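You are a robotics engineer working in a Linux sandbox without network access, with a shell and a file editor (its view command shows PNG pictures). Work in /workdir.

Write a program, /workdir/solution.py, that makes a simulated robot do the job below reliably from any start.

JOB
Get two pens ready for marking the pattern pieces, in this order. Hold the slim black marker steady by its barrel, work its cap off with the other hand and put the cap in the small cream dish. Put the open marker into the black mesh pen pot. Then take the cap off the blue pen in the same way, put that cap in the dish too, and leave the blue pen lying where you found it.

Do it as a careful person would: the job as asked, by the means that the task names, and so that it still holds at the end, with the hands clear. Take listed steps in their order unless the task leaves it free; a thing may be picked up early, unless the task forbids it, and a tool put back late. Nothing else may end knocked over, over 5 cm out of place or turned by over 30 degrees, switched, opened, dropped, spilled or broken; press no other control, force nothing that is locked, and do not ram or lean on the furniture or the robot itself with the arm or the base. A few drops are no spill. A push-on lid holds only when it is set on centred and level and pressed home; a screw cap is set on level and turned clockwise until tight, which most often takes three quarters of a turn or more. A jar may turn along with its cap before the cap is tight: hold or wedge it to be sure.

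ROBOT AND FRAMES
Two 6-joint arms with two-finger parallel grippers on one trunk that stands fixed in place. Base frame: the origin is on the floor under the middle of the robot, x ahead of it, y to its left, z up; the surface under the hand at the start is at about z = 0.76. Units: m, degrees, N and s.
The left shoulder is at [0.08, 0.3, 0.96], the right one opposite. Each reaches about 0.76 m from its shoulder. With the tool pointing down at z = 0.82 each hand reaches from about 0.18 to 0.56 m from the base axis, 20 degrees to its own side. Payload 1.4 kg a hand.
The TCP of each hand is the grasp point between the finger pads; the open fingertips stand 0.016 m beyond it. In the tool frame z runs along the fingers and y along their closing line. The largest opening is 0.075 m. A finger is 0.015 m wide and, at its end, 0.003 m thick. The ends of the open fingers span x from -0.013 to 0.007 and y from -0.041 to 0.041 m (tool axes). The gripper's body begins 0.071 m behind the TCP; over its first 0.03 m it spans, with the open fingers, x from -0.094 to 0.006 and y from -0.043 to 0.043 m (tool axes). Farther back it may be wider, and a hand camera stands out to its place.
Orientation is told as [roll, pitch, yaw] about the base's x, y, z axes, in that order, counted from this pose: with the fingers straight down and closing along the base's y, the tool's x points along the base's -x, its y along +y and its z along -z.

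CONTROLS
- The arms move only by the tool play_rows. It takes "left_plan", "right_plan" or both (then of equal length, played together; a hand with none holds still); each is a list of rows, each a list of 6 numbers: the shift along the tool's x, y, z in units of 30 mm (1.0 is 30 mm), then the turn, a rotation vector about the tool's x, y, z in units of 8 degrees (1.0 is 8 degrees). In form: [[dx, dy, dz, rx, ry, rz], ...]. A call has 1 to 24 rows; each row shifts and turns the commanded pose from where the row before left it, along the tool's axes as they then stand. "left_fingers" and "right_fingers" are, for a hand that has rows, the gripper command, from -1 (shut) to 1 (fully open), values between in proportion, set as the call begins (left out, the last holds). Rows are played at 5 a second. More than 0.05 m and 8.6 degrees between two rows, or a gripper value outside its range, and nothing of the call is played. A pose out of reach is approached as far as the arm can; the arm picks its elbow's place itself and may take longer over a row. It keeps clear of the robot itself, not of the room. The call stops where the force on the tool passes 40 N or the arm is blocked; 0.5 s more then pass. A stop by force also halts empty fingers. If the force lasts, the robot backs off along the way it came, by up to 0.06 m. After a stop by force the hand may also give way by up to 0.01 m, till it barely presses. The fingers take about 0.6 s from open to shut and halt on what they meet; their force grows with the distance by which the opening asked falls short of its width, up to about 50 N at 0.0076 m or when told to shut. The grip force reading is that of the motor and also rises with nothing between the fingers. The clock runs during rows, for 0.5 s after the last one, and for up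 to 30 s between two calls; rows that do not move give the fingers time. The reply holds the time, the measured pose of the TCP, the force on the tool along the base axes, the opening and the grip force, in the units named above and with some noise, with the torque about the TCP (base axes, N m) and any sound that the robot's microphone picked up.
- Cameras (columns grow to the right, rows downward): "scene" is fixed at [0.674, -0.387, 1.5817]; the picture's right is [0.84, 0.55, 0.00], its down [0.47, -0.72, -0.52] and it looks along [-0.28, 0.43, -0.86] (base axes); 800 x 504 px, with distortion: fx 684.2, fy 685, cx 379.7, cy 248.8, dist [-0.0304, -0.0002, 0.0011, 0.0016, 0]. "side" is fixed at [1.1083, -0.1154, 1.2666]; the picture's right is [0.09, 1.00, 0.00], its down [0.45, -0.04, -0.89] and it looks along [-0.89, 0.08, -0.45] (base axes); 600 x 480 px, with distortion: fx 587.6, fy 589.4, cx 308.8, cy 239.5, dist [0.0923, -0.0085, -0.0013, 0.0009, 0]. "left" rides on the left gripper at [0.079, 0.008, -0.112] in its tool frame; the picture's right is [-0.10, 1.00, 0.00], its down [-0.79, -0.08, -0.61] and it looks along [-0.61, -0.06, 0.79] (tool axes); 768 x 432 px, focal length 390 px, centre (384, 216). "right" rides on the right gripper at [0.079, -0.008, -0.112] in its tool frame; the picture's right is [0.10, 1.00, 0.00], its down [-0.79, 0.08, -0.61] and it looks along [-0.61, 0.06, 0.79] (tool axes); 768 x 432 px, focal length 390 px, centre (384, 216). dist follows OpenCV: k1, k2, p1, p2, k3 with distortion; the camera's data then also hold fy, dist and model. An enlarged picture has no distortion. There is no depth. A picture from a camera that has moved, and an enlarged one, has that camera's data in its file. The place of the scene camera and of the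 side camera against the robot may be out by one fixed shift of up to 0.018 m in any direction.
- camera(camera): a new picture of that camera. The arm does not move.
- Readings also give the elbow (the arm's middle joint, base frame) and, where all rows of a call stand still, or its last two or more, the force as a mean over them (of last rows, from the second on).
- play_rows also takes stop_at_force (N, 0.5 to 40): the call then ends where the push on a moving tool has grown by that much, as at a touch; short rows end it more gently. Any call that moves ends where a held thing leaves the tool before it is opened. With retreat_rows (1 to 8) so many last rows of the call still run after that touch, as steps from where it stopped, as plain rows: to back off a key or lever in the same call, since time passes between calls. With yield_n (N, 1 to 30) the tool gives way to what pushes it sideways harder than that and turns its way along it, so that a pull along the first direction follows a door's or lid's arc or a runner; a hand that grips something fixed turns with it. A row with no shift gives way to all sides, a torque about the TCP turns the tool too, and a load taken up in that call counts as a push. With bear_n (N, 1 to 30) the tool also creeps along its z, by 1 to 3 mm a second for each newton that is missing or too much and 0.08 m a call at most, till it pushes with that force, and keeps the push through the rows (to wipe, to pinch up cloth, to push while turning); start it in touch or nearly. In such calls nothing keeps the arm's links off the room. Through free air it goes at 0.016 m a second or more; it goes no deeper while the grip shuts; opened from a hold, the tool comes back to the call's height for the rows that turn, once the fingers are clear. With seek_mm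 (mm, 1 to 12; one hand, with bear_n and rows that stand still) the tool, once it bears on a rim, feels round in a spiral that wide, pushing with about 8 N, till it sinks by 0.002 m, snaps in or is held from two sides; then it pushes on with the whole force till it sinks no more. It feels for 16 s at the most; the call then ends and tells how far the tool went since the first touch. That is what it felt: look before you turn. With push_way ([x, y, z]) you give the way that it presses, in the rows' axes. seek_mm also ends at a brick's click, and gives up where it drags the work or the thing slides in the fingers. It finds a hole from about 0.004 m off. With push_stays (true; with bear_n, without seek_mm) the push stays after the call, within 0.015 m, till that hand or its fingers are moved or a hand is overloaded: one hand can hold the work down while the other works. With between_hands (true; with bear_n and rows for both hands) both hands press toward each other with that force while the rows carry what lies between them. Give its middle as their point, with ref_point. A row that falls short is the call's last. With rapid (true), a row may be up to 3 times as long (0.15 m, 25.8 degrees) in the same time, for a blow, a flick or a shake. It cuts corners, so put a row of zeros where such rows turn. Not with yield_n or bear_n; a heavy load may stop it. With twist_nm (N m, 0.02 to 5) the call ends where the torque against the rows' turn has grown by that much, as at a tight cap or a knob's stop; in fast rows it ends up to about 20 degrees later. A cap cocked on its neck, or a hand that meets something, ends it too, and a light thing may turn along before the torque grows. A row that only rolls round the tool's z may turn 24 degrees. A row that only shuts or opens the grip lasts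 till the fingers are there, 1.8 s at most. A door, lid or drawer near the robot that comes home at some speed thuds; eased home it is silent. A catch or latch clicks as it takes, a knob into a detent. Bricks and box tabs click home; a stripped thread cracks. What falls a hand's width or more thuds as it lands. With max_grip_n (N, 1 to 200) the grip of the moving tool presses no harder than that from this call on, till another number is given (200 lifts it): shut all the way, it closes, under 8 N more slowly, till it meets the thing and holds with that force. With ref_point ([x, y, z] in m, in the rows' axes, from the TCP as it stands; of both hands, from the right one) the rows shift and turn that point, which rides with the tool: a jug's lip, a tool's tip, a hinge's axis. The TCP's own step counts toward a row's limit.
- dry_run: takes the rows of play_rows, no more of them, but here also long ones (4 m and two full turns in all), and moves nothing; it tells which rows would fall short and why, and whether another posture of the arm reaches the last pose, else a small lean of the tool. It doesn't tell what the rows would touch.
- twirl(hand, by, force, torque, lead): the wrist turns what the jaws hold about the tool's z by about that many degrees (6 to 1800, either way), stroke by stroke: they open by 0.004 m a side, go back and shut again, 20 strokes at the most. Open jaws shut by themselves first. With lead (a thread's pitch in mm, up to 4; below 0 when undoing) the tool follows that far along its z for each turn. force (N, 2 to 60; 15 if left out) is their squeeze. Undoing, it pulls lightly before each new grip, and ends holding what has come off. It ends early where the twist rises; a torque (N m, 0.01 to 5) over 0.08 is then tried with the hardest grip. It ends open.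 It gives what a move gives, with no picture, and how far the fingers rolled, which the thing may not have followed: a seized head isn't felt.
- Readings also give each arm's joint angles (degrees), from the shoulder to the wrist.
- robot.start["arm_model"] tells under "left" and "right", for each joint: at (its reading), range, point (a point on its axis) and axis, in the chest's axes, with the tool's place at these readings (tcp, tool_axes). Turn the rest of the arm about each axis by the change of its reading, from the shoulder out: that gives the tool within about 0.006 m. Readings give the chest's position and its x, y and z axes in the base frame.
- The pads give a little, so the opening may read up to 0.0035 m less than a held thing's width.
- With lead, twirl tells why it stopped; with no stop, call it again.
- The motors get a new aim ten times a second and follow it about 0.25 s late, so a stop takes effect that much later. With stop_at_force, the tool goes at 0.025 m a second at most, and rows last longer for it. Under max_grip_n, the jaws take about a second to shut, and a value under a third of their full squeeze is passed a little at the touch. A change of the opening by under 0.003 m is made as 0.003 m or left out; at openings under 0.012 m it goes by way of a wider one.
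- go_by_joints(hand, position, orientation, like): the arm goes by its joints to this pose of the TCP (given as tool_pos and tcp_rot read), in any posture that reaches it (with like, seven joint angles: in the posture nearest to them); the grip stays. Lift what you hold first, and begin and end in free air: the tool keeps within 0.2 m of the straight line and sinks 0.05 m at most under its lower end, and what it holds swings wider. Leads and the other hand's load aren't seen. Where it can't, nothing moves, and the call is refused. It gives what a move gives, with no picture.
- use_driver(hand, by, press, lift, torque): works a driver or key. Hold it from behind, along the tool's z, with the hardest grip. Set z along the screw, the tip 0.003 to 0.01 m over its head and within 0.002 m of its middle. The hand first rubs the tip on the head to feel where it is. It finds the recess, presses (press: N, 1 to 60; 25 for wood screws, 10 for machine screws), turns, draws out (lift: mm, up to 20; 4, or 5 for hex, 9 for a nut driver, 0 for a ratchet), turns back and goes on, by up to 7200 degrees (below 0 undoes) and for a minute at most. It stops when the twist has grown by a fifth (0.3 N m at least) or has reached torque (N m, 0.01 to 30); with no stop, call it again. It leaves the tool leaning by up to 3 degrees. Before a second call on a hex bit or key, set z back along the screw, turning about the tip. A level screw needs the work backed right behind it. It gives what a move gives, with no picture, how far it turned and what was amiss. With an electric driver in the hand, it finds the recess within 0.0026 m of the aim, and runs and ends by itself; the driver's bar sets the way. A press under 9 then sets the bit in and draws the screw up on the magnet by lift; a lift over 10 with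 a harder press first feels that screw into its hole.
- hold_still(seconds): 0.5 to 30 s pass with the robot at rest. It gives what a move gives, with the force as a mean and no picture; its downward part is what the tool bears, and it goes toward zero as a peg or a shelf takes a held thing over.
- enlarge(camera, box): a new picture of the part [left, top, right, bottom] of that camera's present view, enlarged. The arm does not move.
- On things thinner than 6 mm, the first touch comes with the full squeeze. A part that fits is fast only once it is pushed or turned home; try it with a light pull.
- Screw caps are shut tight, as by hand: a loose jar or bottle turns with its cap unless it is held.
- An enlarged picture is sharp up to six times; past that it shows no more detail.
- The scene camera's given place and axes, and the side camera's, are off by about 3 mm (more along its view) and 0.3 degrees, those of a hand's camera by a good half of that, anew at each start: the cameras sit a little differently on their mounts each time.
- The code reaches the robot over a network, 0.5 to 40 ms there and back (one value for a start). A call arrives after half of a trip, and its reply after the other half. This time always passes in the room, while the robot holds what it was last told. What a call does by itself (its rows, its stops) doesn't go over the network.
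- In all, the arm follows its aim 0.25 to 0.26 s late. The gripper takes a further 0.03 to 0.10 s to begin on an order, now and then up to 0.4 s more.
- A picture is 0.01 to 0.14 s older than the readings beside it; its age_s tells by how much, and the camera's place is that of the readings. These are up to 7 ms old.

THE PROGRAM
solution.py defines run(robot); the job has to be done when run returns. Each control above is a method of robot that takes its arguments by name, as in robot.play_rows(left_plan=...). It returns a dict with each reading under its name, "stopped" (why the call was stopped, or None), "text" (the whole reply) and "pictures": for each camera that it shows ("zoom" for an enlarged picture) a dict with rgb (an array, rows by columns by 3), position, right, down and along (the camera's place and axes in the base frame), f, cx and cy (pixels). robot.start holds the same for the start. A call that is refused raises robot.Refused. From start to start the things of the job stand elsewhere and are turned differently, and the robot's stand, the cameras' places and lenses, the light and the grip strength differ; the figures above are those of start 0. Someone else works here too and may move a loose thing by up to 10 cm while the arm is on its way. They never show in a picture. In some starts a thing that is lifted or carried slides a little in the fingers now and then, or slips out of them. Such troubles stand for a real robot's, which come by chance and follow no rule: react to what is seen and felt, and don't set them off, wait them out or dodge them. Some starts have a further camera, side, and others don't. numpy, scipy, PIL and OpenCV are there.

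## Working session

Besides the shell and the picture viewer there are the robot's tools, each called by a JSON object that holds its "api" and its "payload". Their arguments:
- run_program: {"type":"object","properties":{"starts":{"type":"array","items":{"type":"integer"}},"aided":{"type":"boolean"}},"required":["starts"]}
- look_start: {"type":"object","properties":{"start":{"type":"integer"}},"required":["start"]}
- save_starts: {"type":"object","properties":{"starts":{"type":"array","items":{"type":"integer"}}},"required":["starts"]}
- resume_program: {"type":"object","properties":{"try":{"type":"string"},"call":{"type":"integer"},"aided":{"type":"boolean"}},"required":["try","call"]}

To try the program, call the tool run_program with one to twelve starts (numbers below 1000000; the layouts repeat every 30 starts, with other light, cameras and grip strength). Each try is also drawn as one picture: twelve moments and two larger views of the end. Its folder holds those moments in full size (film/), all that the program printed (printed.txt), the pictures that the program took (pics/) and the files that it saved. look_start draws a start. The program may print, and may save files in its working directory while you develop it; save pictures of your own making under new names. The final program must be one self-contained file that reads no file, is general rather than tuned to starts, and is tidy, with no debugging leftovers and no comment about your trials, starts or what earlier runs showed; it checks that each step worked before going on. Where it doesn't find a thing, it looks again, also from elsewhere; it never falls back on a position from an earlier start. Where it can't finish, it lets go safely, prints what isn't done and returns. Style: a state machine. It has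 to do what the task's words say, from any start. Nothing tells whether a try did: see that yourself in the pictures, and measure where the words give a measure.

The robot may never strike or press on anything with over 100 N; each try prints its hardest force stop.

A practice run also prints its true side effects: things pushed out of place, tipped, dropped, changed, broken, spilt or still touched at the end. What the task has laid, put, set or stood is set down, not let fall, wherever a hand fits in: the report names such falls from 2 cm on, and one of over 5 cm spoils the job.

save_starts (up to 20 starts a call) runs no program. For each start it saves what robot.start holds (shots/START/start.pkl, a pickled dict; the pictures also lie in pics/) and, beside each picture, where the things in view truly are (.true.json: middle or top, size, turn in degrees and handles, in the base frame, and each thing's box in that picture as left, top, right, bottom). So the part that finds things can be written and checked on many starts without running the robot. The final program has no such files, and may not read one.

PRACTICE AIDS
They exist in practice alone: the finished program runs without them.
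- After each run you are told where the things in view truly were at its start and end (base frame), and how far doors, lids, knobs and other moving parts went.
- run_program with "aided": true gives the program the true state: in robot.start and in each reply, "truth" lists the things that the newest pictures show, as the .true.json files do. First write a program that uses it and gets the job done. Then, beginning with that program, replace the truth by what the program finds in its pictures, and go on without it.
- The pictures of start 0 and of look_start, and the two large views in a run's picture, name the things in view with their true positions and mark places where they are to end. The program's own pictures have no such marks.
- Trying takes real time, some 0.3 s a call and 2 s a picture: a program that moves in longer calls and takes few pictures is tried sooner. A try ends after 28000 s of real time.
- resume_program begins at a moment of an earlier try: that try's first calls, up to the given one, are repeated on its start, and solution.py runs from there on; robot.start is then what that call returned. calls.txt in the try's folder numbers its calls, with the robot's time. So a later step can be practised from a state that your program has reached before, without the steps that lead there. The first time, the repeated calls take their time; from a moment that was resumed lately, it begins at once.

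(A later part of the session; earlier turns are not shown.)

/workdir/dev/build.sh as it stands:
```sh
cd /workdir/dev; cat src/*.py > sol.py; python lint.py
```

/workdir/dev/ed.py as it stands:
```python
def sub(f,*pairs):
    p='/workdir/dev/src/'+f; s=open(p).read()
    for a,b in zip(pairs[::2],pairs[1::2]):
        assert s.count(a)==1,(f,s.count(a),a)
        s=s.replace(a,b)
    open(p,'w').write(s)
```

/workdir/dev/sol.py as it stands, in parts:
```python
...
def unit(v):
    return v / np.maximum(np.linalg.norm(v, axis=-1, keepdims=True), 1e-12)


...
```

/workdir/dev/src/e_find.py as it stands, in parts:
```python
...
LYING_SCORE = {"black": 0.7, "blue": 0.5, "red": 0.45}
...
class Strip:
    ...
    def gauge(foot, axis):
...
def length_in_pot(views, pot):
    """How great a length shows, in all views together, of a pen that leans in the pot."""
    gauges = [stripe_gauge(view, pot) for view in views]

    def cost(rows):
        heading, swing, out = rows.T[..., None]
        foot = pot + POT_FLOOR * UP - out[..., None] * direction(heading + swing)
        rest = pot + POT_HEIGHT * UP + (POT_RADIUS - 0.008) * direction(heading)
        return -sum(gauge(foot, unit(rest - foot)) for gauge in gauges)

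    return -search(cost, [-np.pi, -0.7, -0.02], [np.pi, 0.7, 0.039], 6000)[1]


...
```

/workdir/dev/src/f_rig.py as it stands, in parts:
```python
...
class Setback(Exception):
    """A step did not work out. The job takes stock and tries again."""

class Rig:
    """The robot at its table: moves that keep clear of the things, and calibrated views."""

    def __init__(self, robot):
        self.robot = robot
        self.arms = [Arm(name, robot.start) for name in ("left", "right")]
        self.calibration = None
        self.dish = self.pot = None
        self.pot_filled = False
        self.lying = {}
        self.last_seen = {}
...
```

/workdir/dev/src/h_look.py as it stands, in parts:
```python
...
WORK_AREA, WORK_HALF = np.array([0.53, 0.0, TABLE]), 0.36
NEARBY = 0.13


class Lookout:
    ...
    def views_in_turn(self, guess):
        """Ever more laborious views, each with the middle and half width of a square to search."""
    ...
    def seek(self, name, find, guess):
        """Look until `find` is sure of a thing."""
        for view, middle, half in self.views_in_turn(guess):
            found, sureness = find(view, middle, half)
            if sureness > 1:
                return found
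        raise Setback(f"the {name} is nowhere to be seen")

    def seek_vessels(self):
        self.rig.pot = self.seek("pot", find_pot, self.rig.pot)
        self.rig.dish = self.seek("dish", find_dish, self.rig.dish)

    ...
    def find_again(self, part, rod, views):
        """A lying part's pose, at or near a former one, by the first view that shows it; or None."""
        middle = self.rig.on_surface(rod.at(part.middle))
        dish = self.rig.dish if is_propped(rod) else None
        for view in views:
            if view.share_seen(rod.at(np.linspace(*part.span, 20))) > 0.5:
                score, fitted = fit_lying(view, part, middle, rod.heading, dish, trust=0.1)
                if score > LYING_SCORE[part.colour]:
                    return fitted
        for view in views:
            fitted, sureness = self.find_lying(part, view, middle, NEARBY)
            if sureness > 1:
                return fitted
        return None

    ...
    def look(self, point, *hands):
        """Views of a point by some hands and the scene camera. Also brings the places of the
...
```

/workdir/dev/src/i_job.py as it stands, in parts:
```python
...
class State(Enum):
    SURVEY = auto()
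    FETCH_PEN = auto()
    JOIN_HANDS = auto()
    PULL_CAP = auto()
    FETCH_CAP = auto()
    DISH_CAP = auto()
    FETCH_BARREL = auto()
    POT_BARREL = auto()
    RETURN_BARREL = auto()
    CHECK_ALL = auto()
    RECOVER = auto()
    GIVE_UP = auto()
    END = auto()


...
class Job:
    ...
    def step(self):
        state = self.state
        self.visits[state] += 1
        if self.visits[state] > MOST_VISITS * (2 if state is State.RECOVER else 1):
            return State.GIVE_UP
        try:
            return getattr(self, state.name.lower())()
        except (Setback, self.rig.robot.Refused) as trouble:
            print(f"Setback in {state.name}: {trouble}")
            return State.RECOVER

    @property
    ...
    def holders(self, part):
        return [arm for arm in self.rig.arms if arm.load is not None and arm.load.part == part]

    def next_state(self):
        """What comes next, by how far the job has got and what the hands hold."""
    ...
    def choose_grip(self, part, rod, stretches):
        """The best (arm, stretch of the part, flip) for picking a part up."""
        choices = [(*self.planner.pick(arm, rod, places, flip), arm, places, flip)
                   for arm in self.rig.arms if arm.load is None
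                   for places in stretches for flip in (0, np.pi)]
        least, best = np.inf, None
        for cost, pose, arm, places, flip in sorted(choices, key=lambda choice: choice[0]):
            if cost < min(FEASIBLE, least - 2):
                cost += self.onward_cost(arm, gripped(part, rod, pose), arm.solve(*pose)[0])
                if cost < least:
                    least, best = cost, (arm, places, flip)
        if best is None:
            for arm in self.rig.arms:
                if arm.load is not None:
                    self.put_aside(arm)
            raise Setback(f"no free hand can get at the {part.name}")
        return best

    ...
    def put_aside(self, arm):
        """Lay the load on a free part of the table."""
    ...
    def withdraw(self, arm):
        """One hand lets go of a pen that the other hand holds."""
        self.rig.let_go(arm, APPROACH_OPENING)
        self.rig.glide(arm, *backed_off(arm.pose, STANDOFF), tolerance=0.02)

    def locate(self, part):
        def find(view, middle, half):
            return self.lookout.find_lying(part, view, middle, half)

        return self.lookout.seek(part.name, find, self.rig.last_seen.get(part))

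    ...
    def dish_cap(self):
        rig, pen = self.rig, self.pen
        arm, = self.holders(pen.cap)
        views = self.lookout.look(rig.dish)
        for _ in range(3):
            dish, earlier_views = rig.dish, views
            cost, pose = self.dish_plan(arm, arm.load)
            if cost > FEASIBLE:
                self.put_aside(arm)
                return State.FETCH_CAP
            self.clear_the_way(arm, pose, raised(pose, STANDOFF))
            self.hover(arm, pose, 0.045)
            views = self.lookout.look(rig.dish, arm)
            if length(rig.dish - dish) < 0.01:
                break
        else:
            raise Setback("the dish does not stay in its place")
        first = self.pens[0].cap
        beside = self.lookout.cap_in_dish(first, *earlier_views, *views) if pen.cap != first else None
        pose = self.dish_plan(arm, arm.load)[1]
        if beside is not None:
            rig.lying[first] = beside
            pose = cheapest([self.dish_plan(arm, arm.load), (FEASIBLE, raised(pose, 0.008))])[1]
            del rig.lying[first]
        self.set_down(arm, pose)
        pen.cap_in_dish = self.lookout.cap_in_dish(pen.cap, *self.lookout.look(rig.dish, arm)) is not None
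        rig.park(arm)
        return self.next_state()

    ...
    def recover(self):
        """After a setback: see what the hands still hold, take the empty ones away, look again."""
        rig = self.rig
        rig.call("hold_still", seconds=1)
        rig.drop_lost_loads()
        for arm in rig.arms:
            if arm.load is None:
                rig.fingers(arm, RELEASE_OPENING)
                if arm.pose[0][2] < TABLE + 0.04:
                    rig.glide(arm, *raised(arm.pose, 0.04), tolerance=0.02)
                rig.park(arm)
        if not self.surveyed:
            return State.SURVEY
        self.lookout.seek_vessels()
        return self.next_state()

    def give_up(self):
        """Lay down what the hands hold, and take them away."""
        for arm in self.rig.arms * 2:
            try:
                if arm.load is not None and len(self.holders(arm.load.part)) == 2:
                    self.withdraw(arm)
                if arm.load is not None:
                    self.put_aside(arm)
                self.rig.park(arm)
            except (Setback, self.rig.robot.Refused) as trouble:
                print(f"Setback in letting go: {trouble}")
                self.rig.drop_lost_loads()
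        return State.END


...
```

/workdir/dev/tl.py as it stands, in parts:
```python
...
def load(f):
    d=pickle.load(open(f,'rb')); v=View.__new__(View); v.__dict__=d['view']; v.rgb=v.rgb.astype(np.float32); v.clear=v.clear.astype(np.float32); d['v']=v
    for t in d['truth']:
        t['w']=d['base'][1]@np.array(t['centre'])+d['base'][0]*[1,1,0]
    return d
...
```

```bash
cd /workdir/dev; cat > e1.py <<'E'
from ed import sub
sub('e_find.py','''    """How great a length shows, in all views together, of a pen that leans in the pot."""''',
'''    """How great a length shows, in all views together, of a pen that leans in the pot. One view
    counts for 0.01 at most, as it may be deceived by what lies behind the mesh."""''',
"return -sum(gauge(foot, unit(rest - foot)) for gauge in gauges)","return -sum(np.minimum(0.01, gauge(foot, unit(rest - foot))) for gauge in gauges)")
sub('f_rig.py','''

class Rig:''','''

class Hindrance(Setback):
    """A setback that may be due to a hand that is not free, or that stands in the way."""


class Rig:''')
sub('h_look.py','''        """Look until `find` is sure of a thing."""
        for view, middle, half in self.views_in_turn(guess):
            found, sureness = find(view, middle, half)
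            if sureness > 1:
                return found
        raise Setback(f"the {name} is nowhere to be seen")
''','''        """Look until `find` is sure of a thing; after the last view, a likely find will do."""
        best, most = None, LIKELY
        for view, middle, half in self.views_in_turn(guess):
            found, sureness = find(view, middle, half)
            if sureness > most:
                best, most = found, sureness
            if most > 1:
                break
        if best is None:
            raise Hindrance(f"the {name} is nowhere to be seen")
        return best
''',"NEARBY = 0.13\n","NEARBY = 0.13\nLIKELY = 0.9\n",
"if score > LYING_SCORE[part.colour]:","if score > 0.8 * LYING_SCORE[part.colour]:")
sub('i_job.py',"    RECOVER = auto()\n","    RECOVER = auto()\n    FREE_HANDS = auto()\n",
"            return State.RECOVER\n","            return State.FREE_HANDS if isinstance(trouble, Hindrance) else State.RECOVER\n",
'''            for arm in self.rig.arms:
                if arm.load is not None:
                    self.put_aside(arm)
            raise Setback(f"no free hand''','''            raise Hindrance(f"no free hand''',
'''    def locate(self, part):''','''    def unload(self, arm):
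        if arm.load is not None:
            (self.withdraw if len(self.holders(arm.load.part)) == 2 else self.put_aside)(arm)

    def locate(self, part):''',
'''        self.lookout.seek_vessels()
        return self.next_state()

    def give_up''','''        try:
            self.lookout.look(rig.dish)
        except Setback:
            self.lookout.seek_vessels()
        return self.next_state()

    def free_hands(self):
        for arm in self.rig.arms:
            self.unload(arm)
        return State.RECOVER

    def give_up''',
'''                if arm.load is not None and len(self.holders(arm.load.part)) == 2:
                    self.withdraw(arm)
                if arm.load is not None:
                    self.put_aside(arm)
''','''                self.unload(arm)
''')
E
python e1.py; sh build.sh; python sm.py 19 | grep -v "grip \|find red\|again red\|heard\|STOP stopped:\|early: stopped:\|in pot\|in dish.*None" | awk '/#####/{n=0; skip=($2~/4[35]$/)} {n++; if(n<22&&!skip) print}' | cut -c1-130
```

```text
##### 019_start42
  SURVEY [18] learn left change [-1. -0.1 2. ] resid [-0.1 -0.3 -0.3]
  JOIN_HANDS [69] PRINT inject ['JOIN_HANDS', 'black marker', 0, 0.45, 'drop'] [0.4639, 0.0994, 0.8494]
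  FETCH_PEN [77] find black marker 1.35 [-5.9 1.7 -0.1]
  FETCH_PEN [83] again black marker [-7.5 2.3]
  POT_BARREL [146] learn left change [ 0.2 0. -0.2] resid [2.4 0.8 1.6]
  RETURN_BAR [232] PRINT inject ['RETURN_BARREL', 'open blue pen', 0, 0.3, 'drop'] [0.4436, -0.1664, 0.8565]
  CHECK_ALL [303] PRINT The job is done.
##### 019_start44
  SURVEY [18] learn left change [ 1.2 -1.6 -1.4] resid [-0. -0.4 -0.1]
  FETCH_PEN [62] shut left 0.0114 tips 1.9 shift [ 1.8 -7.9 0.3]
  DISH_CAP [90] PRINT inject ['DISH_CAP', "black marker's cap", 0, 0.3, 'drop'] [0.3859, -0.0724, 0.8281]
  POT_BARREL [158] learn left change [ 0.5 0.2 -1.7] resid [3.1 2.8 0.2]
  JOIN_HANDS [197] PRINT inject ['JOIN_HANDS', 'blue pen', 0, 0.8, 'drop'] [0.3706, -0.1285, 0.8374]
  JOIN_HANDS [243] unsettled left [ 0.3 -0.8 3.9] tol 1.5
  JOIN_HANDS [245] shut left 0.0118 tips 56.2 shift [0.7 0.2 3.9]
  CHECK_ALL [297] PRINT The job is done.
##### 019_start39
  SURVEY [5] find black marker 1.02 [ -6.2 -16.2 -0.1]
  JOIN_HANDS [63] PRINT inject ['JOIN_HANDS', 'black marker', 0, 0.7, 'drop'] [0.4347, -0.0443, 0.905]
  JOIN_HANDS [183] PRINT inject ['JOIN_HANDS', 'blue pen', 0, 0.6, 'drop'] [0.4042, -0.1188, 0.8265]
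  DISH_CAP [253] unsettled left [ 1.3 4.6 -10.7] tol 3.0
  DISH_CAP [253] let go blue pen's cap ends z [26.6 31.5]
  RETURN_BAR [281] again open blue pen [7.3 2.7]
  CHECK_ALL [295] PRINT The job is done.
##### 019_start38
  JOIN_HANDS [64] PRINT inject ['JOIN_HANDS', 'black marker', 0, 0.55, 'drop'] [0.4486, -0.0142, 0.846]
  FETCH_PEN [90] unsettled right [1.9 0.7 2.7] tol 1.5
  JOIN_HANDS [119] unsettled left [-0.1 -1.5 3.6] tol 1.5
  POT_BARREL [159] let go open black marker ends z [142. 12.4]
  FETCH_PEN [188] unsettled right [3.3 0.8 5.5] tol 1.5
  CHECK_ALL [274] PRINT The job is done.
##### 019_start34
  JOIN_HANDS [75] learn right change [-1.9 0.6 -2.2] resid [-0.2 -0.2 -0.4]
  POT_BARREL [107] held slide 7.2 pivot -0.9 err [0.8 0.4 5.4]
  POT_BARREL [109] PRINT inject ['POT_BARREL', 'open black marker', 0, 0.85, 'drop'] [0.3441, -0.1414, 0.9529]
  FETCH_PEN [137] learn left failed
  FETCH_PEN [145] unsettled left [ 0.4 0.7 -2.5] tol 1.0
  FETCH_PEN [147] shut left 0.009 tips 3.1 shift [-0.4 -2.1 -2.2]
  JOIN_HANDS [151] STOP stopped in row 4 (left hand): the held thing left the tool; the commanded pose is now the measured one 0.0
  JOIN_HANDS [152] PRINT Setback in JOIN_HANDS: a move ended early: stopped in row 4 (left hand): the held thing left the tool; th
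  FETCH_PEN [173] learn left failed
  FETCH_PEN [183] shut left 0.009 tips 2.7 shift [-1.2 -2.1 -0.9]
  DISH_CAP [208] PRINT inject ['DISH_CAP', "blue pen's cap", 0, 0.7, 'drop'] [0.2739, -0.174, 0.8171]
  CHECK_ALL [293] PRINT The job is done.
##### 019_start66
  SURVEY [18] learn left change [ 1.3 -0. -1.8] resid [ 0.2 -0.1 -0.5]
  POT_BARREL [112] PRINT inject ['POT_BARREL', 'open black marker', 0, 0.6, 'drop'] [0.6414, -0.1062, 0.9155]
  FETCH_BARR [138] learn right change [-0.4 -0.3 -0.6] resid [-1. -3.8 -1.8]
  POT_BARREL [165] held slide -6.1 pivot -0.2 err [0.4 0.1 1.5]
  FETCH_PEN [196] unsettled right [4.4 2.3 9.1] tol 1.5
  FETCH_PEN [206] unsettled right [ 0.6 -3.6 -2.4] tol 1.0
  FETCH_PEN [208] shut right 0.009 tips 3.2 shift [-0.4 0. -0.8]
  DISH_CAP [233] PRINT inject ['DISH_CAP', "blue pen's cap", 0, 0.1, 'drop'] [0.6178, -0.01, 0.8015]
  FETCH_CAP [249] find blue pen's cap 0.00 None
  FETCH_CAP [259] PRINT Setback in FETCH_CAP: no free hand can get at the blue pen's cap
  RECOVER [263] MOVED pattern marker [-7. 12. 0.] 1.0
  FETCH_CAP [279] find blue pen's cap 0.97 [-35.2 140.1 6.4]
  FETCH_CAP [310] unsettled right [-3.4 -0.2 -2.1] tol 1.0
  FETCH_CAP [312] shut right 0.0115 tips 3.1 shift [ 1.5 -2.2 0.2]
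  DISH_CAP [314] MOVED pocket welt piece [-4. 2. 0.] 0
  CHECK_ALL [398] PRINT The job is done.
```

```bash
cd /workdir; ls; cat dev/cfg.py; cat solution.py; ls dev dev/src; wc -l dev/src/*
```

```text
dev
pics
runs
shots
solution.py
start0
import os, numpy as np
RESUME=''
# start: list of (state, part name, nth long move, share, kind)
F={34:[('POT_BARREL','open black marker',1,.85,'drop'),('DISH_CAP',"blue pen's cap",1,.7,'drop')],
   38:[('JOIN_HANDS','black marker',1,.55,'drop')],
   39:[('JOIN_HANDS','black marker',1,.7,'drop'),('JOIN_HANDS','blue pen',1,.6,'drop')],
   42:[('JOIN_HANDS','black marker',1,.45,'drop'),('RETURN_BARREL','open blue pen',1,.3,'drop')],
   43:[('JOIN_HANDS','black marker',1,.6,'drop'),('POT_BARREL','open black marker',1,.95,'drop')],
   44:[('DISH_CAP',"black marker's cap",1,.3,'drop'),('JOIN_HANDS','blue pen',1,.8,'drop')],
   45:[('DISH_CAP',"open black marker",1,.5,'drop'),('DISH_CAP',"open blue pen",1,.5,'drop'),('POT_BARREL','open black marker',1,.75,'drop')],
   66:[('POT_BARREL','open black marker',1,.6,'drop'),('DISH_CAP',"blue pen's cap",1,.1,'drop')],
}
def prepare(sol,spy,job):
    start=int(os.getcwd().split('start')[-1]); faults=[list(f) for f in F.get(start,[])]
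    real=spy.r
    class Faulty:
        def __getattr__(s,n): return getattr(real,n)
        def play_rows(s,**k):
            for f in faults:
                for arm in job.rig.arms:
                    rows=k.get(arm.name+'_plan')
                    if job.state.name==f[0] and arm.load and arm.load.part.name==f[1] and rows and len(rows)>3:
                        f[2]-=1
                        if f[2]==0:
                            n=max(1,min(len(rows)-1,int(len(rows)*f[3]+.5))); P=arm.name+'_plan'; G=arm.name+'_fingers'
                            r=real.play_rows(**{P:rows[:n]}); spy.P('PRINT inject',f,r[arm.name+'_tool_pos'])
                            if f[4]=='drop':
                                r=real.play_rows(**{P:[[0]*6],G:-.5}); spy.P('PRINT heard',r.get('heard')); r=real.play_rows(**{P:[[0]*6]*2,G:-1})
                                r['stopped']='stopped: the held thing left the tool'; return r
                            real.play_rows(max_grip_n=1,**{P:[[0]*6]*2,G:-1}); real.play_rows(max_grip_n=200,**{P:[[0]*6]*2,G:-1})
                            return real.play_rows(**{P:rows[n:]})
            return real.play_rows(**k)
    spy.r=Faulty()
import sys; sys.path.insert(0,'/workdir/dev')
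import sol, spy as S, numpy as np, pickle, traceback, cfg
def run(robot):
    spy=S.Spy(robot); S.hook(sol,spy)
    try:
        job=S.load_job(cfg.RESUME,spy) if robot.start['time_s']>5 else sol.Job(spy)
        spy.job=job; cfg.prepare(sol,spy,job); job.run()
    except Exception: traceback.print_exc(file=spy.out); print('CRASH')
    pickle.dump(spy.log,open('log.pkl','wb')); spy.out.close()
dev:
S6.pkl
__pycache__
a.txt
akin.py
b.txt
build.sh
cfg.py
cfg_faults.py
e1.py
ed.py
grid.py
kin.py
lint.py
m.py
m0.png
m12.png
m18.png
m6.png
mont.py
potS.pkl
potcases.pkl
sm.py
sol.py
spy.py
src
sv.py
t1.py
t10.py
t11.py
t12.py
t13.py
t14.py
t15.py
t16.py
t17.py
t18.py
t19.py
t2.py
t20.py
t21.py
t22.py
t23.py
t24.py
t25.py
t26.py
t27.py
t28.py
t3.py
t4.py
t5.py
t6.py
t7.py
t8.py
t9.py
tab.py
tl.py
v.png
v2.png
vis.py
wrapper.py

dev/src:
a_head.py
b_arm.py
c_view.py
d_calib.py
e_find.py
f_rig.py
g_plan.py
h_look.py
i_job.py
   132 dev/src/a_head.py
   173 dev/src/b_arm.py
    97 dev/src/c_view.py
   163 dev/src/d_calib.py
   390 dev/src/e_find.py
   341 dev/src/f_rig.py
   232 dev/src/g_plan.py
   141 dev/src/h_look.py
   533 dev/src/i_job.py
  2202 total
```

```bash
cd /workdir; cat dev/src/i_job.py
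```

```text
# ---------------------------------------------------------------------------- the job

RED_PEN = capped("red pen", "red")
CAP_SLANTS = DEG * np.array([(-35, 20), (160, 210)])
BARREL_SLANTS = {"pot": DEG * np.array([(30, 55)]), "table": DEG * np.array([(-10, 30), (150, 190)])}
MOST_VISITS = 9


class State(Enum):
    SURVEY = auto()
    FETCH_PEN = auto()
    JOIN_HANDS = auto()
    PULL_CAP = auto()
    FETCH_CAP = auto()
    DISH_CAP = auto()
    FETCH_BARREL = auto()
    POT_BARREL = auto()
    RETURN_BARREL = auto()
    CHECK_ALL = auto()
    RECOVER = auto()
    FREE_HANDS = auto()
    GIVE_UP = auto()
    END = auto()


class Pen:
    """One of the two pens, where it is to go ("pot" or "table"), and how far it has got."""

    def __init__(self, name, colour, goal):
        self.whole, self.barrel, self.cap = (shape(name, colour) for shape in (capped, bare, cap_of))
        self.name, self.goal = name, goal
        self.found_at = None
        self.lifted = self.open = self.cap_in_dish = self.put_away = False

    def undone(self):
        place = "in the pen pot" if self.goal == "pot" else "back in its place"
        steps = ((self.open, f"take the cap off the {self.name}"),
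                 (self.cap_in_dish, f"put the {self.cap.name} in the dish"),
                 (self.put_away, f"put the {self.barrel.name} {place}"))
        return [step for done, step in steps if not done]

    def is_back(self, rod):
        return (length(rod.origin - self.found_at.origin) < 0.033
                and rod.axis @ self.found_at.axis > np.cos(20 * DEG))


class Job:
    """The state machine. Each state is the method of its name, and returns the next state."""

    def __init__(self, robot):
        self.rig = Rig(robot)
        self.lookout, self.planner = Lookout(self.rig), Planner(self.rig)
        self.pens = [Pen("black marker", "black", "pot"), Pen("blue pen", "blue", "table")]
        self.state, self.surveyed = State.SURVEY, False
        self.visits, self.joins_tried = Counter(), 0

    def run(self):
        while self.state is not State.END:
            self.state = self.step()
        undone = [step for pen in self.pens for step in pen.undone()]
        print("Not done: " + "; ".join(undone) + "." if undone else "The job is done.")

    def step(self):
        state = self.state
        self.visits[state] += 1
        if self.visits[state] > MOST_VISITS * (2 if state is State.RECOVER else 1):
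            return State.GIVE_UP
        try:
            return getattr(self, state.name.lower())()
        except (Setback, self.rig.robot.Refused) as trouble:
            print(f"Setback in {state.name}: {trouble}")
            return State.FREE_HANDS if isinstance(trouble, Hindrance) else State.RECOVER

    @property
    def pen(self):
        return next((pen for pen in self.pens if pen.undone()), None)

    def holders(self, part):
        return [arm for arm in self.rig.arms if arm.load is not None and arm.load.part == part]

    def next_state(self):
        """What comes next, by how far the job has got and what the hands hold."""
        pen = self.pen
        if pen is None:
            return State.CHECK_ALL
        if not pen.open:
            return (State.FETCH_PEN, State.JOIN_HANDS, State.PULL_CAP)[len(self.holders(pen.whole))]
        if not pen.cap_in_dish:
            return State.DISH_CAP if self.holders(pen.cap) else State.FETCH_CAP
        if not self.holders(pen.barrel):
            return State.FETCH_BARREL
        return State.POT_BARREL if pen.goal == "pot" else State.RETURN_BARREL

    # -- plans

    def dish_plan(self, arm, load):
        spot = self.rig.dish + [0, 0.012 * (1 if self.pen is self.pens[0] else -1), DISH_FLOOR]
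        return self.planner.lay(arm, load, spot, 0.008 if self.pen is self.pens[0] else 0.028)

    def goal_plan(self, arm, load):
        if self.pen.goal == "pot":
            return self.planner.stand_in_pot(arm, load)
        place = self.pen.found_at
        for spread in (0.018, 0.03):
            plan = self.planner.lay(arm, load, self.rig.on_surface(place.origin), spread, place.heading)
            if plan[0] < FEASIBLE:
                break
        return plan

    def meeting_plan(self, arm, load, start):
        if load.by_cap:
            return self.planner.meeting(arm, load, start, REAR_GRIP, BARREL_SLANTS[self.pen.goal])
        return self.planner.meeting(arm, load, start, CAP_GRIP, CAP_SLANTS)

    def onward_cost(self, arm, load, start):
        """The cost of all that a hand's hold on a part has yet to serve for."""
        pen = self.pen
        if load.part != pen.whole:
            return (self.dish_plan if load.part == pen.cap else self.goal_plan)(arm, load)[0]
        cost, _, grip, _ = self.meeting_plan(arm, load, start)
        for hand, hold in ((arm, load), (self.rig.other(arm), grip)):
            part = pen.cap if hold.by_cap else pen.barrel
            cost += self.onward_cost(hand, Load(part, hold.rod, hold.place), start)
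        return cost + 2 * load.by_cap

    def choose_grip(self, part, rod, stretches):
        """The best (arm, stretch of the part, flip) for picking a part up."""
        choices = [(*self.planner.pick(arm, rod, places, flip), arm, places, flip)
                   for arm in self.rig.arms if arm.load is None
                   for places in stretches for flip in (0, np.pi)]
        least, best = np.inf, None
        for cost, pose, arm, places, flip in sorted(choices, key=lambda choice: choice[0]):
            if cost < min(FEASIBLE, least - 2):
                cost += self.onward_cost(arm, gripped(part, rod, pose), arm.solve(*pose)[0])
                if cost < least:
                    least, best = cost, (arm, places, flip)
        if best is None:
            raise Hindrance(f"no free hand can get at the {part.name}")
        return best

    # -- actions that several states share

    def clear_the_way(self, arm, *poses):
        """Take the other arm away from where this one is going."""
        other = self.rig.other(arm)
        if other.load is None:
            self.rig.park(other)
            return
        goal = self.planner.make_way(other, poses)
        if length(goal - other.q) > 2 * DEG:
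            self.rig.travel(other, goal)

    def hover(self, arm, pose, height):
        """Go above a pose, as high as asked or as the arm can."""
        q, margins = arm.solve(*raised(pose, np.linspace(height, min(height, 0.03), 8)))
        self.rig.travel(arm, q[np.minimum(margins, 3 * DEG).argmax()], 0.004 if height <= STANDOFF else 0.02)

    def roomy_side(self, part, rod):
        """The level way from a lying part's near neighbour to it, and the place that is nearest;
        no way if it lies free."""
        places = np.linspace(*part.span, 15)
        across = unit(np.cross(UP, rod.axis))
        left, right = (self.rig.room_gaps(rod.at(places) + side * across, CAP_RADIUS) for side in (0.003, -0.003))
        crowded = min(left.min(), right.min()) < 0.01
        return crowded * np.sign(left.min() - right.min()) * across, places[np.minimum(left, right).argmin()]

    def pick_up(self, part, rod, stretches):
        """Pick a lying part up. It is looked at anew at each stage of the way down."""
        rig = self.rig
        rig.lying.pop(part, None)
        if is_propped(rod):
            stretches = stretches + [(0, REAR + 0.008), (0, 0.03)]
        arm, places, flip = self.choose_grip(part, rod, stretches)
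        pose = self.planner.pick(arm, rod, places, flip)[1]
        self.clear_the_way(arm, pose, raised(pose, 0.12))
        rig.fingers(arm, APPROACH_OPENING)
        for height in (0.12, STANDOFF, 0.018):
            if height < STANDOFF:
                rig.glide(arm, *raised(pose, height))
            else:
                self.hover(arm, pose, height)
            middle = rig.last_seen[part] = rod.at(part.middle)
            views = self.lookout.look(middle, arm)
            seen = self.lookout.find_again(part, rod, views)
            if seen is None and height == STANDOFF:
                raise Setback(f"the {part.name} does not show under the hand")
            if seen and (length(seen.at(part.middle) - middle) > 0.012 or seen.axis @ rod.axis < 0.95):
                raise Setback(f"the {part.name} lies otherwise than before")
            if height == STANDOFF:
                self.lookout.follow_neighbours(middle, views)
            rod, before = seen or rod, pose
            cost, pose = self.planner.pick(arm, rod, places, flip)
            if cost > FEASIBLE or height < STANDOFF and length(to_rotvec(before[1].T @ pose[1])) > 10 * DEG:
                raise Setback(f"something has come in the way of the {part.name}")

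        # Beside a neighbour, the fingers are turned a little so as to swing the part away from it.
        away, nearest = self.roomy_side(part, rod)
        swing = np.sign(np.cross(rod.at(nearest) - pose[0], away)[2]) * 2.5 * DEG
        pose = pose[0], turn(2, swing) @ pose[1]
        rig.fingers(arm, RELEASE_OPENING + 0.003)
        rig.glide(arm, *pose, pace=0.2, tolerance=0.001)
        if not rig.grip(arm, places[0] > CAP_MOUTH):
            rig.let_go(arm, RELEASE_OPENING)
            raise Setback(f"the fingers missed the {part.name}")
        self.pen.lifted = True
        arm.load = gripped(part, rod, arm.pose)
        rig.glide(arm, pose[0] + 0.01 * away + 0.03 * UP, pose[1], pace=0.3, tolerance=0.01)

    def set_down(self, arm, pose):
        """Lower the load from above a pose till it rests, let go and lift the hand."""
        rig, part = self.rig, arm.load.part
        if length((arm.pose[0] - pose[0])[:2]) > 0.005 or length(to_rotvec(arm.pose[1].T @ pose[1])) > 4 * DEG:
            self.hover(arm, pose, 0.035)
        rig.glide(arm, *pose, pace=0.3, tolerance=0.003)
        if length(arm.pose[0] - pose[0]) > 0.016:
            rig.glide(arm, *raised(pose, STANDOFF), tolerance=0.02)
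            raise Setback(f"the {part.name} met something on the way down")
        rod = arm.load.rod.out_of(*arm.pose)
        rig.last_seen[part] = rod.at(part.middle)
        rig.let_go(arm, RELEASE_OPENING)
        rig.glide(arm, *raised(pose, STANDOFF), tolerance=0.02)
        return rod

    def put_aside(self, arm):
        """Lay the load on a free part of the table."""
        self.clear_the_way(arm, arm.pose)
        cost, pose = self.planner.lay(arm, arm.load, np.array([0.47, 0.08 * arm.side, TABLE]), 0.16)
        if cost > 2 * FEASIBLE:
            raise Setback(f"there is no place to lay the {arm.load.part.name} down")
        self.clear_the_way(arm, pose)
        self.set_down(arm, pose)
        self.rig.park(arm)

    def withdraw(self, arm):
        """One hand lets go of a pen that the other hand holds."""
        self.rig.let_go(arm, APPROACH_OPENING)
        self.rig.glide(arm, *backed_off(arm.pose, STANDOFF), tolerance=0.02)

    def unload(self, arm):
        if arm.load is not None:
            (self.withdraw if len(self.holders(arm.load.part)) == 2 else self.put_aside)(arm)

    def locate(self, part):
        def find(view, middle, half):
            return self.lookout.find_lying(part, view, middle, half)

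        return self.lookout.seek(part.name, find, self.rig.last_seen.get(part))

    def shows(self, test, point):
        """Whether a test holds for the scene camera's view of a point, or once the free hands'
        views are added."""
        rig, views = self.rig, self.lookout.look(point)
        if test(views):
            return True
        for arm in sorted(rig.arms, key=lambda hand: -hand.side * point[1]):
            if arm.load is None:
                rig.travel(arm, rig.viewpoint(arm, point, 0.26))
                views.append(self.lookout.look(point, arm)[0])
                rig.park(arm)
                if test(views):
                    return True
        return False

    def is_in_dish(self, cap):
        return self.shows(lambda views: self.lookout.cap_in_dish(cap, *views), self.rig.dish)

    def is_in_pot(self):
        """Less proof is asked for where the marker was let go inside the pot."""
        needed = 0.008 if self.rig.pot_filled else 0.0125
        return self.shows(lambda views: length_in_pot(views, self.rig.pot) > needed, self.rig.pot + 0.07 * UP)

    # -- states

    def survey(self):
        """Calibrate the arms near the pens, and find the things."""
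        rig, lookout = self.rig, self.lookout
        rig.calibration = None
        scene = rig.overview()
        for part in [pen.whole for pen in self.pens] + [RED_PEN]:
            rod, sureness = lookout.find_lying(part, scene, WORK_AREA, WORK_HALF)
            if sureness > 0.85:
                rig.last_seen[part] = rod.origin
        places = [rig.last_seen.get(pen.whole, WORK_AREA) for pen in self.pens]
        rig.calibrate(scene, places + [np.mean(places, axis=0)])
        lookout.seek_vessels()
        for part in (self.pens[1].whole, RED_PEN):
            with suppress(Setback):
                rig.lying[part] = self.locate(part)
        self.surveyed = True
        return self.next_state()

    def fetch_pen(self):
        pen = self.pen
        rod = self.locate(pen.whole)
        if not pen.lifted:
            pen.found_at = rod
        barrel = (REAR_GRIP, REAR_GRIP + 0.008) if pen.goal == "pot" else (MIDDLE_GRIP, REAR_GRIP)
        self.pick_up(pen.whole, rod, [barrel, (CAP_GRIP, CAP_GRIP + 0.002)])
        self.joins_tried = 0
        return State.JOIN_HANDS

    def join_hands(self):
        """Hold the pen out, and take its other end with the free hand."""
        rig = self.rig
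        holder, = self.holders(self.pen.whole)
        taker = rig.other(holder)
        rig.park(taker)
        self.lookout.measure_load(holder, self.lookout.look(holder.pose[0]))
        cost, q, grip, roll = self.meeting_plan(holder, holder.load, holder.q)
        if cost > FEASIBLE or abs(holder.load.place - CAP_MOUTH) < 0.006 or self.joins_tried > 2:
            self.put_aside(holder)
            return State.FETCH_PEN
        self.joins_tried += 1
        rig.travel(holder, q, 0.005)
        rig.fingers(taker, APPROACH_OPENING)

        def aim():
            return tool_pose(holder.load.rod.out_of(*holder.pose), grip.rod, roll)

        self.lookout.measure_load(holder, self.lookout.look(aim()[0]))
        for _ in range(3):
            pose = aim()
            waiting = backed_off(pose, STANDOFF)
            if max(self.planner.strain(taker, p, APPROACH_OPENING)[0] for p in (pose, waiting)) > FEASIBLE:
                raise Setback("the free hand cannot get at the pen")
            rig.travel(taker, taker.solve(*waiting)[0], 0.004)
            self.lookout.measure_load(holder, self.lookout.look(pose[0], taker))
            if length(aim()[0] - pose[0]) < 0.008:
                break
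        rig.glide(taker, *aim())
        if not rig.grip(taker, grip.by_cap):
            self.withdraw(taker)
            self.lookout.inspect_load(holder)
            raise Setback("the free hand missed the pen")
        taker.load = grip
        rig.check_loads()
        return State.PULL_CAP

    def pull_cap(self):
        """Pull along the pen, ever harder, while the other hand holds against it."""
        rig, pen = self.rig, self.pen
        holder, capper = sorted(rig.arms, key=lambda arm: arm.load.place)
        starts = {arm: arm.q for arm in rig.arms}

        def spacing():
            return np.subtract(*(arm.load.rod.out_of(*arm.pose).at(arm.load.place) for arm in (capper, holder)))

        def commands(force):
            return {arm: pushing(starts[arm], arm.load.point, way * force * unit(line) @ arm.pose_at(starts[arm])[1])
                    for arm, way in ((holder, -1), (capper, 1))}

        def exert(force):
            rig.play({arm: [arm.command_for(q)] for arm, q in commands(force).items()})

        def parted():
            return length(spacing()) > length(line) + 0.03

        line, force, rig.heard_pop = spacing(), 0, False
        try:
            while force < HARDEST_PULL and not parted():
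                force += 2.5 if force < 5 else 1
                if force > self.planner.pull and any(
                        self.planner.strain(arm, arm.pose_at(q), HOLD_OPENING)[0] > FEASIBLE
                        for arm, q in commands(force).items()):
                    self.planner.pull = force + 3
                    break
                exert(force)
                if min(holder.opening, capper.opening) < THINNEST_HOLD:
                    break
        except Setback:
            force = 0
        pen.open = rig.heard_pop or parted() and min(holder.opening, capper.opening) > THINNEST_HOLD
        if pen.open:
            holder.load.part, capper.load.part = pen.barrel, pen.cap
        rig.check_loads()
        if not pen.open:
            for rest in np.arange(0, force - 1, 2)[::-1]:
                exert(rest)
            self.withdraw(capper)
            raise Setback("the cap did not come off")
        return State.DISH_CAP

    def fetch_cap(self):
        pen = self.pen
        if self.is_in_dish(pen.cap):
            pen.cap_in_dish = True
        else:
            self.pick_up(pen.cap, self.locate(pen.cap), [(pen.cap.middle, pen.cap.middle + 0.002)])
        return self.next_state()

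    def dish_cap(self):
        rig, pen = self.rig, self.pen
        arm, = self.holders(pen.cap)
        views = self.lookout.look(rig.dish)
        for _ in range(3):
            dish, earlier_views = rig.dish, views
            cost, pose = self.dish_plan(arm, arm.load)
            if cost > FEASIBLE:
                self.put_aside(arm)
                return State.FETCH_CAP
            self.clear_the_way(arm, pose, raised(pose, STANDOFF))
            self.hover(arm, pose, 0.045)
            views = self.lookout.look(rig.dish, arm)
            if length(rig.dish - dish) < 0.01:
                break
        else:
            raise Setback("the dish does not stay in its place")
        first = self.pens[0].cap
        beside = self.lookout.cap_in_dish(first, *earlier_views, *views) if pen.cap != first else None
        pose = self.dish_plan(arm, arm.load)[1]
        if beside is not None:
            rig.lying[first] = beside
            pose = cheapest([self.dish_plan(arm, arm.load), (FEASIBLE, raised(pose, 0.008))])[1]
            del rig.lying[first]
        self.set_down(arm, pose)
        pen.cap_in_dish = self.lookout.cap_in_dish(pen.cap, *self.lookout.look(rig.dish, arm)) is not None
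        rig.park(arm)
        return self.next_state()

    def fetch_barrel(self):
        rig, pen = self.rig, self.pen
        if pen.goal == "pot" and self.is_in_pot():
            pen.put_away = rig.pot_filled = True
            return self.next_state()
        rod = self.locate(pen.barrel)
        if pen.goal == "pot":
            self.pick_up(pen.barrel, rod, [(REAR_GRIP, REAR_GRIP + 0.008), (0, 0.035)])
        elif pen.is_back(rod):
            pen.put_away = True
        else:
            self.pick_up(pen.barrel, rod, [(0, REAR_GRIP), (0, 0.03)])
        return self.next_state()

    def pot_barrel(self):
        rig, pen = self.rig, self.pen
        arm, = self.holders(pen.barrel)
        self.lookout.inspect_load(arm)
        for approach in range(4):
            cost, inside, above = self.planner.stand_in_pot(arm, arm.load, steady=approach > 0)
            if cost > FEASIBLE:
                self.put_aside(arm)
                return State.FETCH_BARREL
            foot = arm.load.rod.out_of(*arm.pose).at(arm.load.free_end)
            over_pot = length(foot[:2] - rig.pot[:2]) < 0.015
            if over_pot and length(to_rotvec(arm.pose[1].T @ above[1])) < 15 * DEG:
                break
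            self.clear_the_way(arm, inside, above)
            rig.travel(arm, arm.solve(*above)[0], 0.004)
            self.lookout.inspect_load(arm)
        else:
            raise Setback("the marker did not come to hang over the pot")
        if rig.other_gaps(arm, *rig.body(arm, arm.solve(*inside)[0])).min() < 0.05:
            rig.park(rig.other(arm))
        rig.glide(arm, *above, tolerance=0.004)
        rig.glide(arm, *inside, tolerance=0.004)
        rig.last_seen[pen.barrel] = rig.pot
        rig.let_go(arm, APPROACH_OPENING)
        rig.glide(arm, *raised(backed_off(inside, 0.03), 0.04), tolerance=0.02)
        rig.pot_filled = True
        for hand in (rig.other(arm), arm):
            rig.park(hand)
        pen.put_away = rig.pot_filled = self.is_in_pot()
        return self.next_state()

    def return_barrel(self):
        rig, pen = self.rig, self.pen
        arm, = self.holders(pen.barrel)
        self.lookout.inspect_load(arm)
        cost, pose = self.goal_plan(arm, arm.load)
        if cost < FEASIBLE:
            self.clear_the_way(arm, pose)
            self.hover(arm, pose, 0.035)
            self.lookout.follow_neighbours(pen.found_at.origin, self.lookout.inspect_load(arm))
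            cost, pose = self.goal_plan(arm, arm.load)
        if cost > FEASIBLE:
            self.put_aside(arm)
            return State.FETCH_BARREL
        if rig.other_gaps(arm, *rig.body(arm, arm.solve(*pose)[0])).min() < 0.05:
            rig.park(rig.other(arm))
        rod = self.set_down(arm, pose)
        rod = self.lookout.find_again(pen.barrel, rod, self.lookout.look(rod.origin, arm))
        pen.put_away = rod is not None and pen.is_back(rod)
        return self.next_state()

    def check_all(self):
        """With the hands out of the way, see that everything is still where it belongs."""
        for arm in self.rig.arms:
            self.rig.park(arm)
        for pen in self.pens:
            pen.cap_in_dish = self.is_in_dish(pen.cap)
            pen.put_away = self.is_in_pot() if pen.goal == "pot" else pen.is_back(self.locate(pen.barrel))
        return State.END if self.pen is None else self.next_state()

    def recover(self):
        """After a setback: see what the hands still hold, take the empty ones away, look again."""
        rig = self.rig
        rig.call("hold_still", seconds=1)
        rig.drop_lost_loads()
        for arm in rig.arms:
            if arm.load is None:
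                rig.fingers(arm, RELEASE_OPENING)
                if arm.pose[0][2] < TABLE + 0.04:
                    rig.glide(arm, *raised(arm.pose, 0.04), tolerance=0.02)
                rig.park(arm)
        if not self.surveyed:
            return State.SURVEY
        try:
            self.lookout.look(rig.dish)
        except Setback:
            self.lookout.seek_vessels()
        return self.next_state()

    def free_hands(self):
        for arm in self.rig.arms:
            self.unload(arm)
        return State.RECOVER

    def give_up(self):
        """Lay down what the hands hold, and take them away."""
        for arm in self.rig.arms * 2:
            try:
                self.unload(arm)
                self.rig.park(arm)
            except (Setback, self.rig.robot.Refused) as trouble:
                print(f"Setback in letting go: {trouble}")
                self.rig.drop_lost_loads()
        return State.END


def run(robot):
    Job(robot).run()
```

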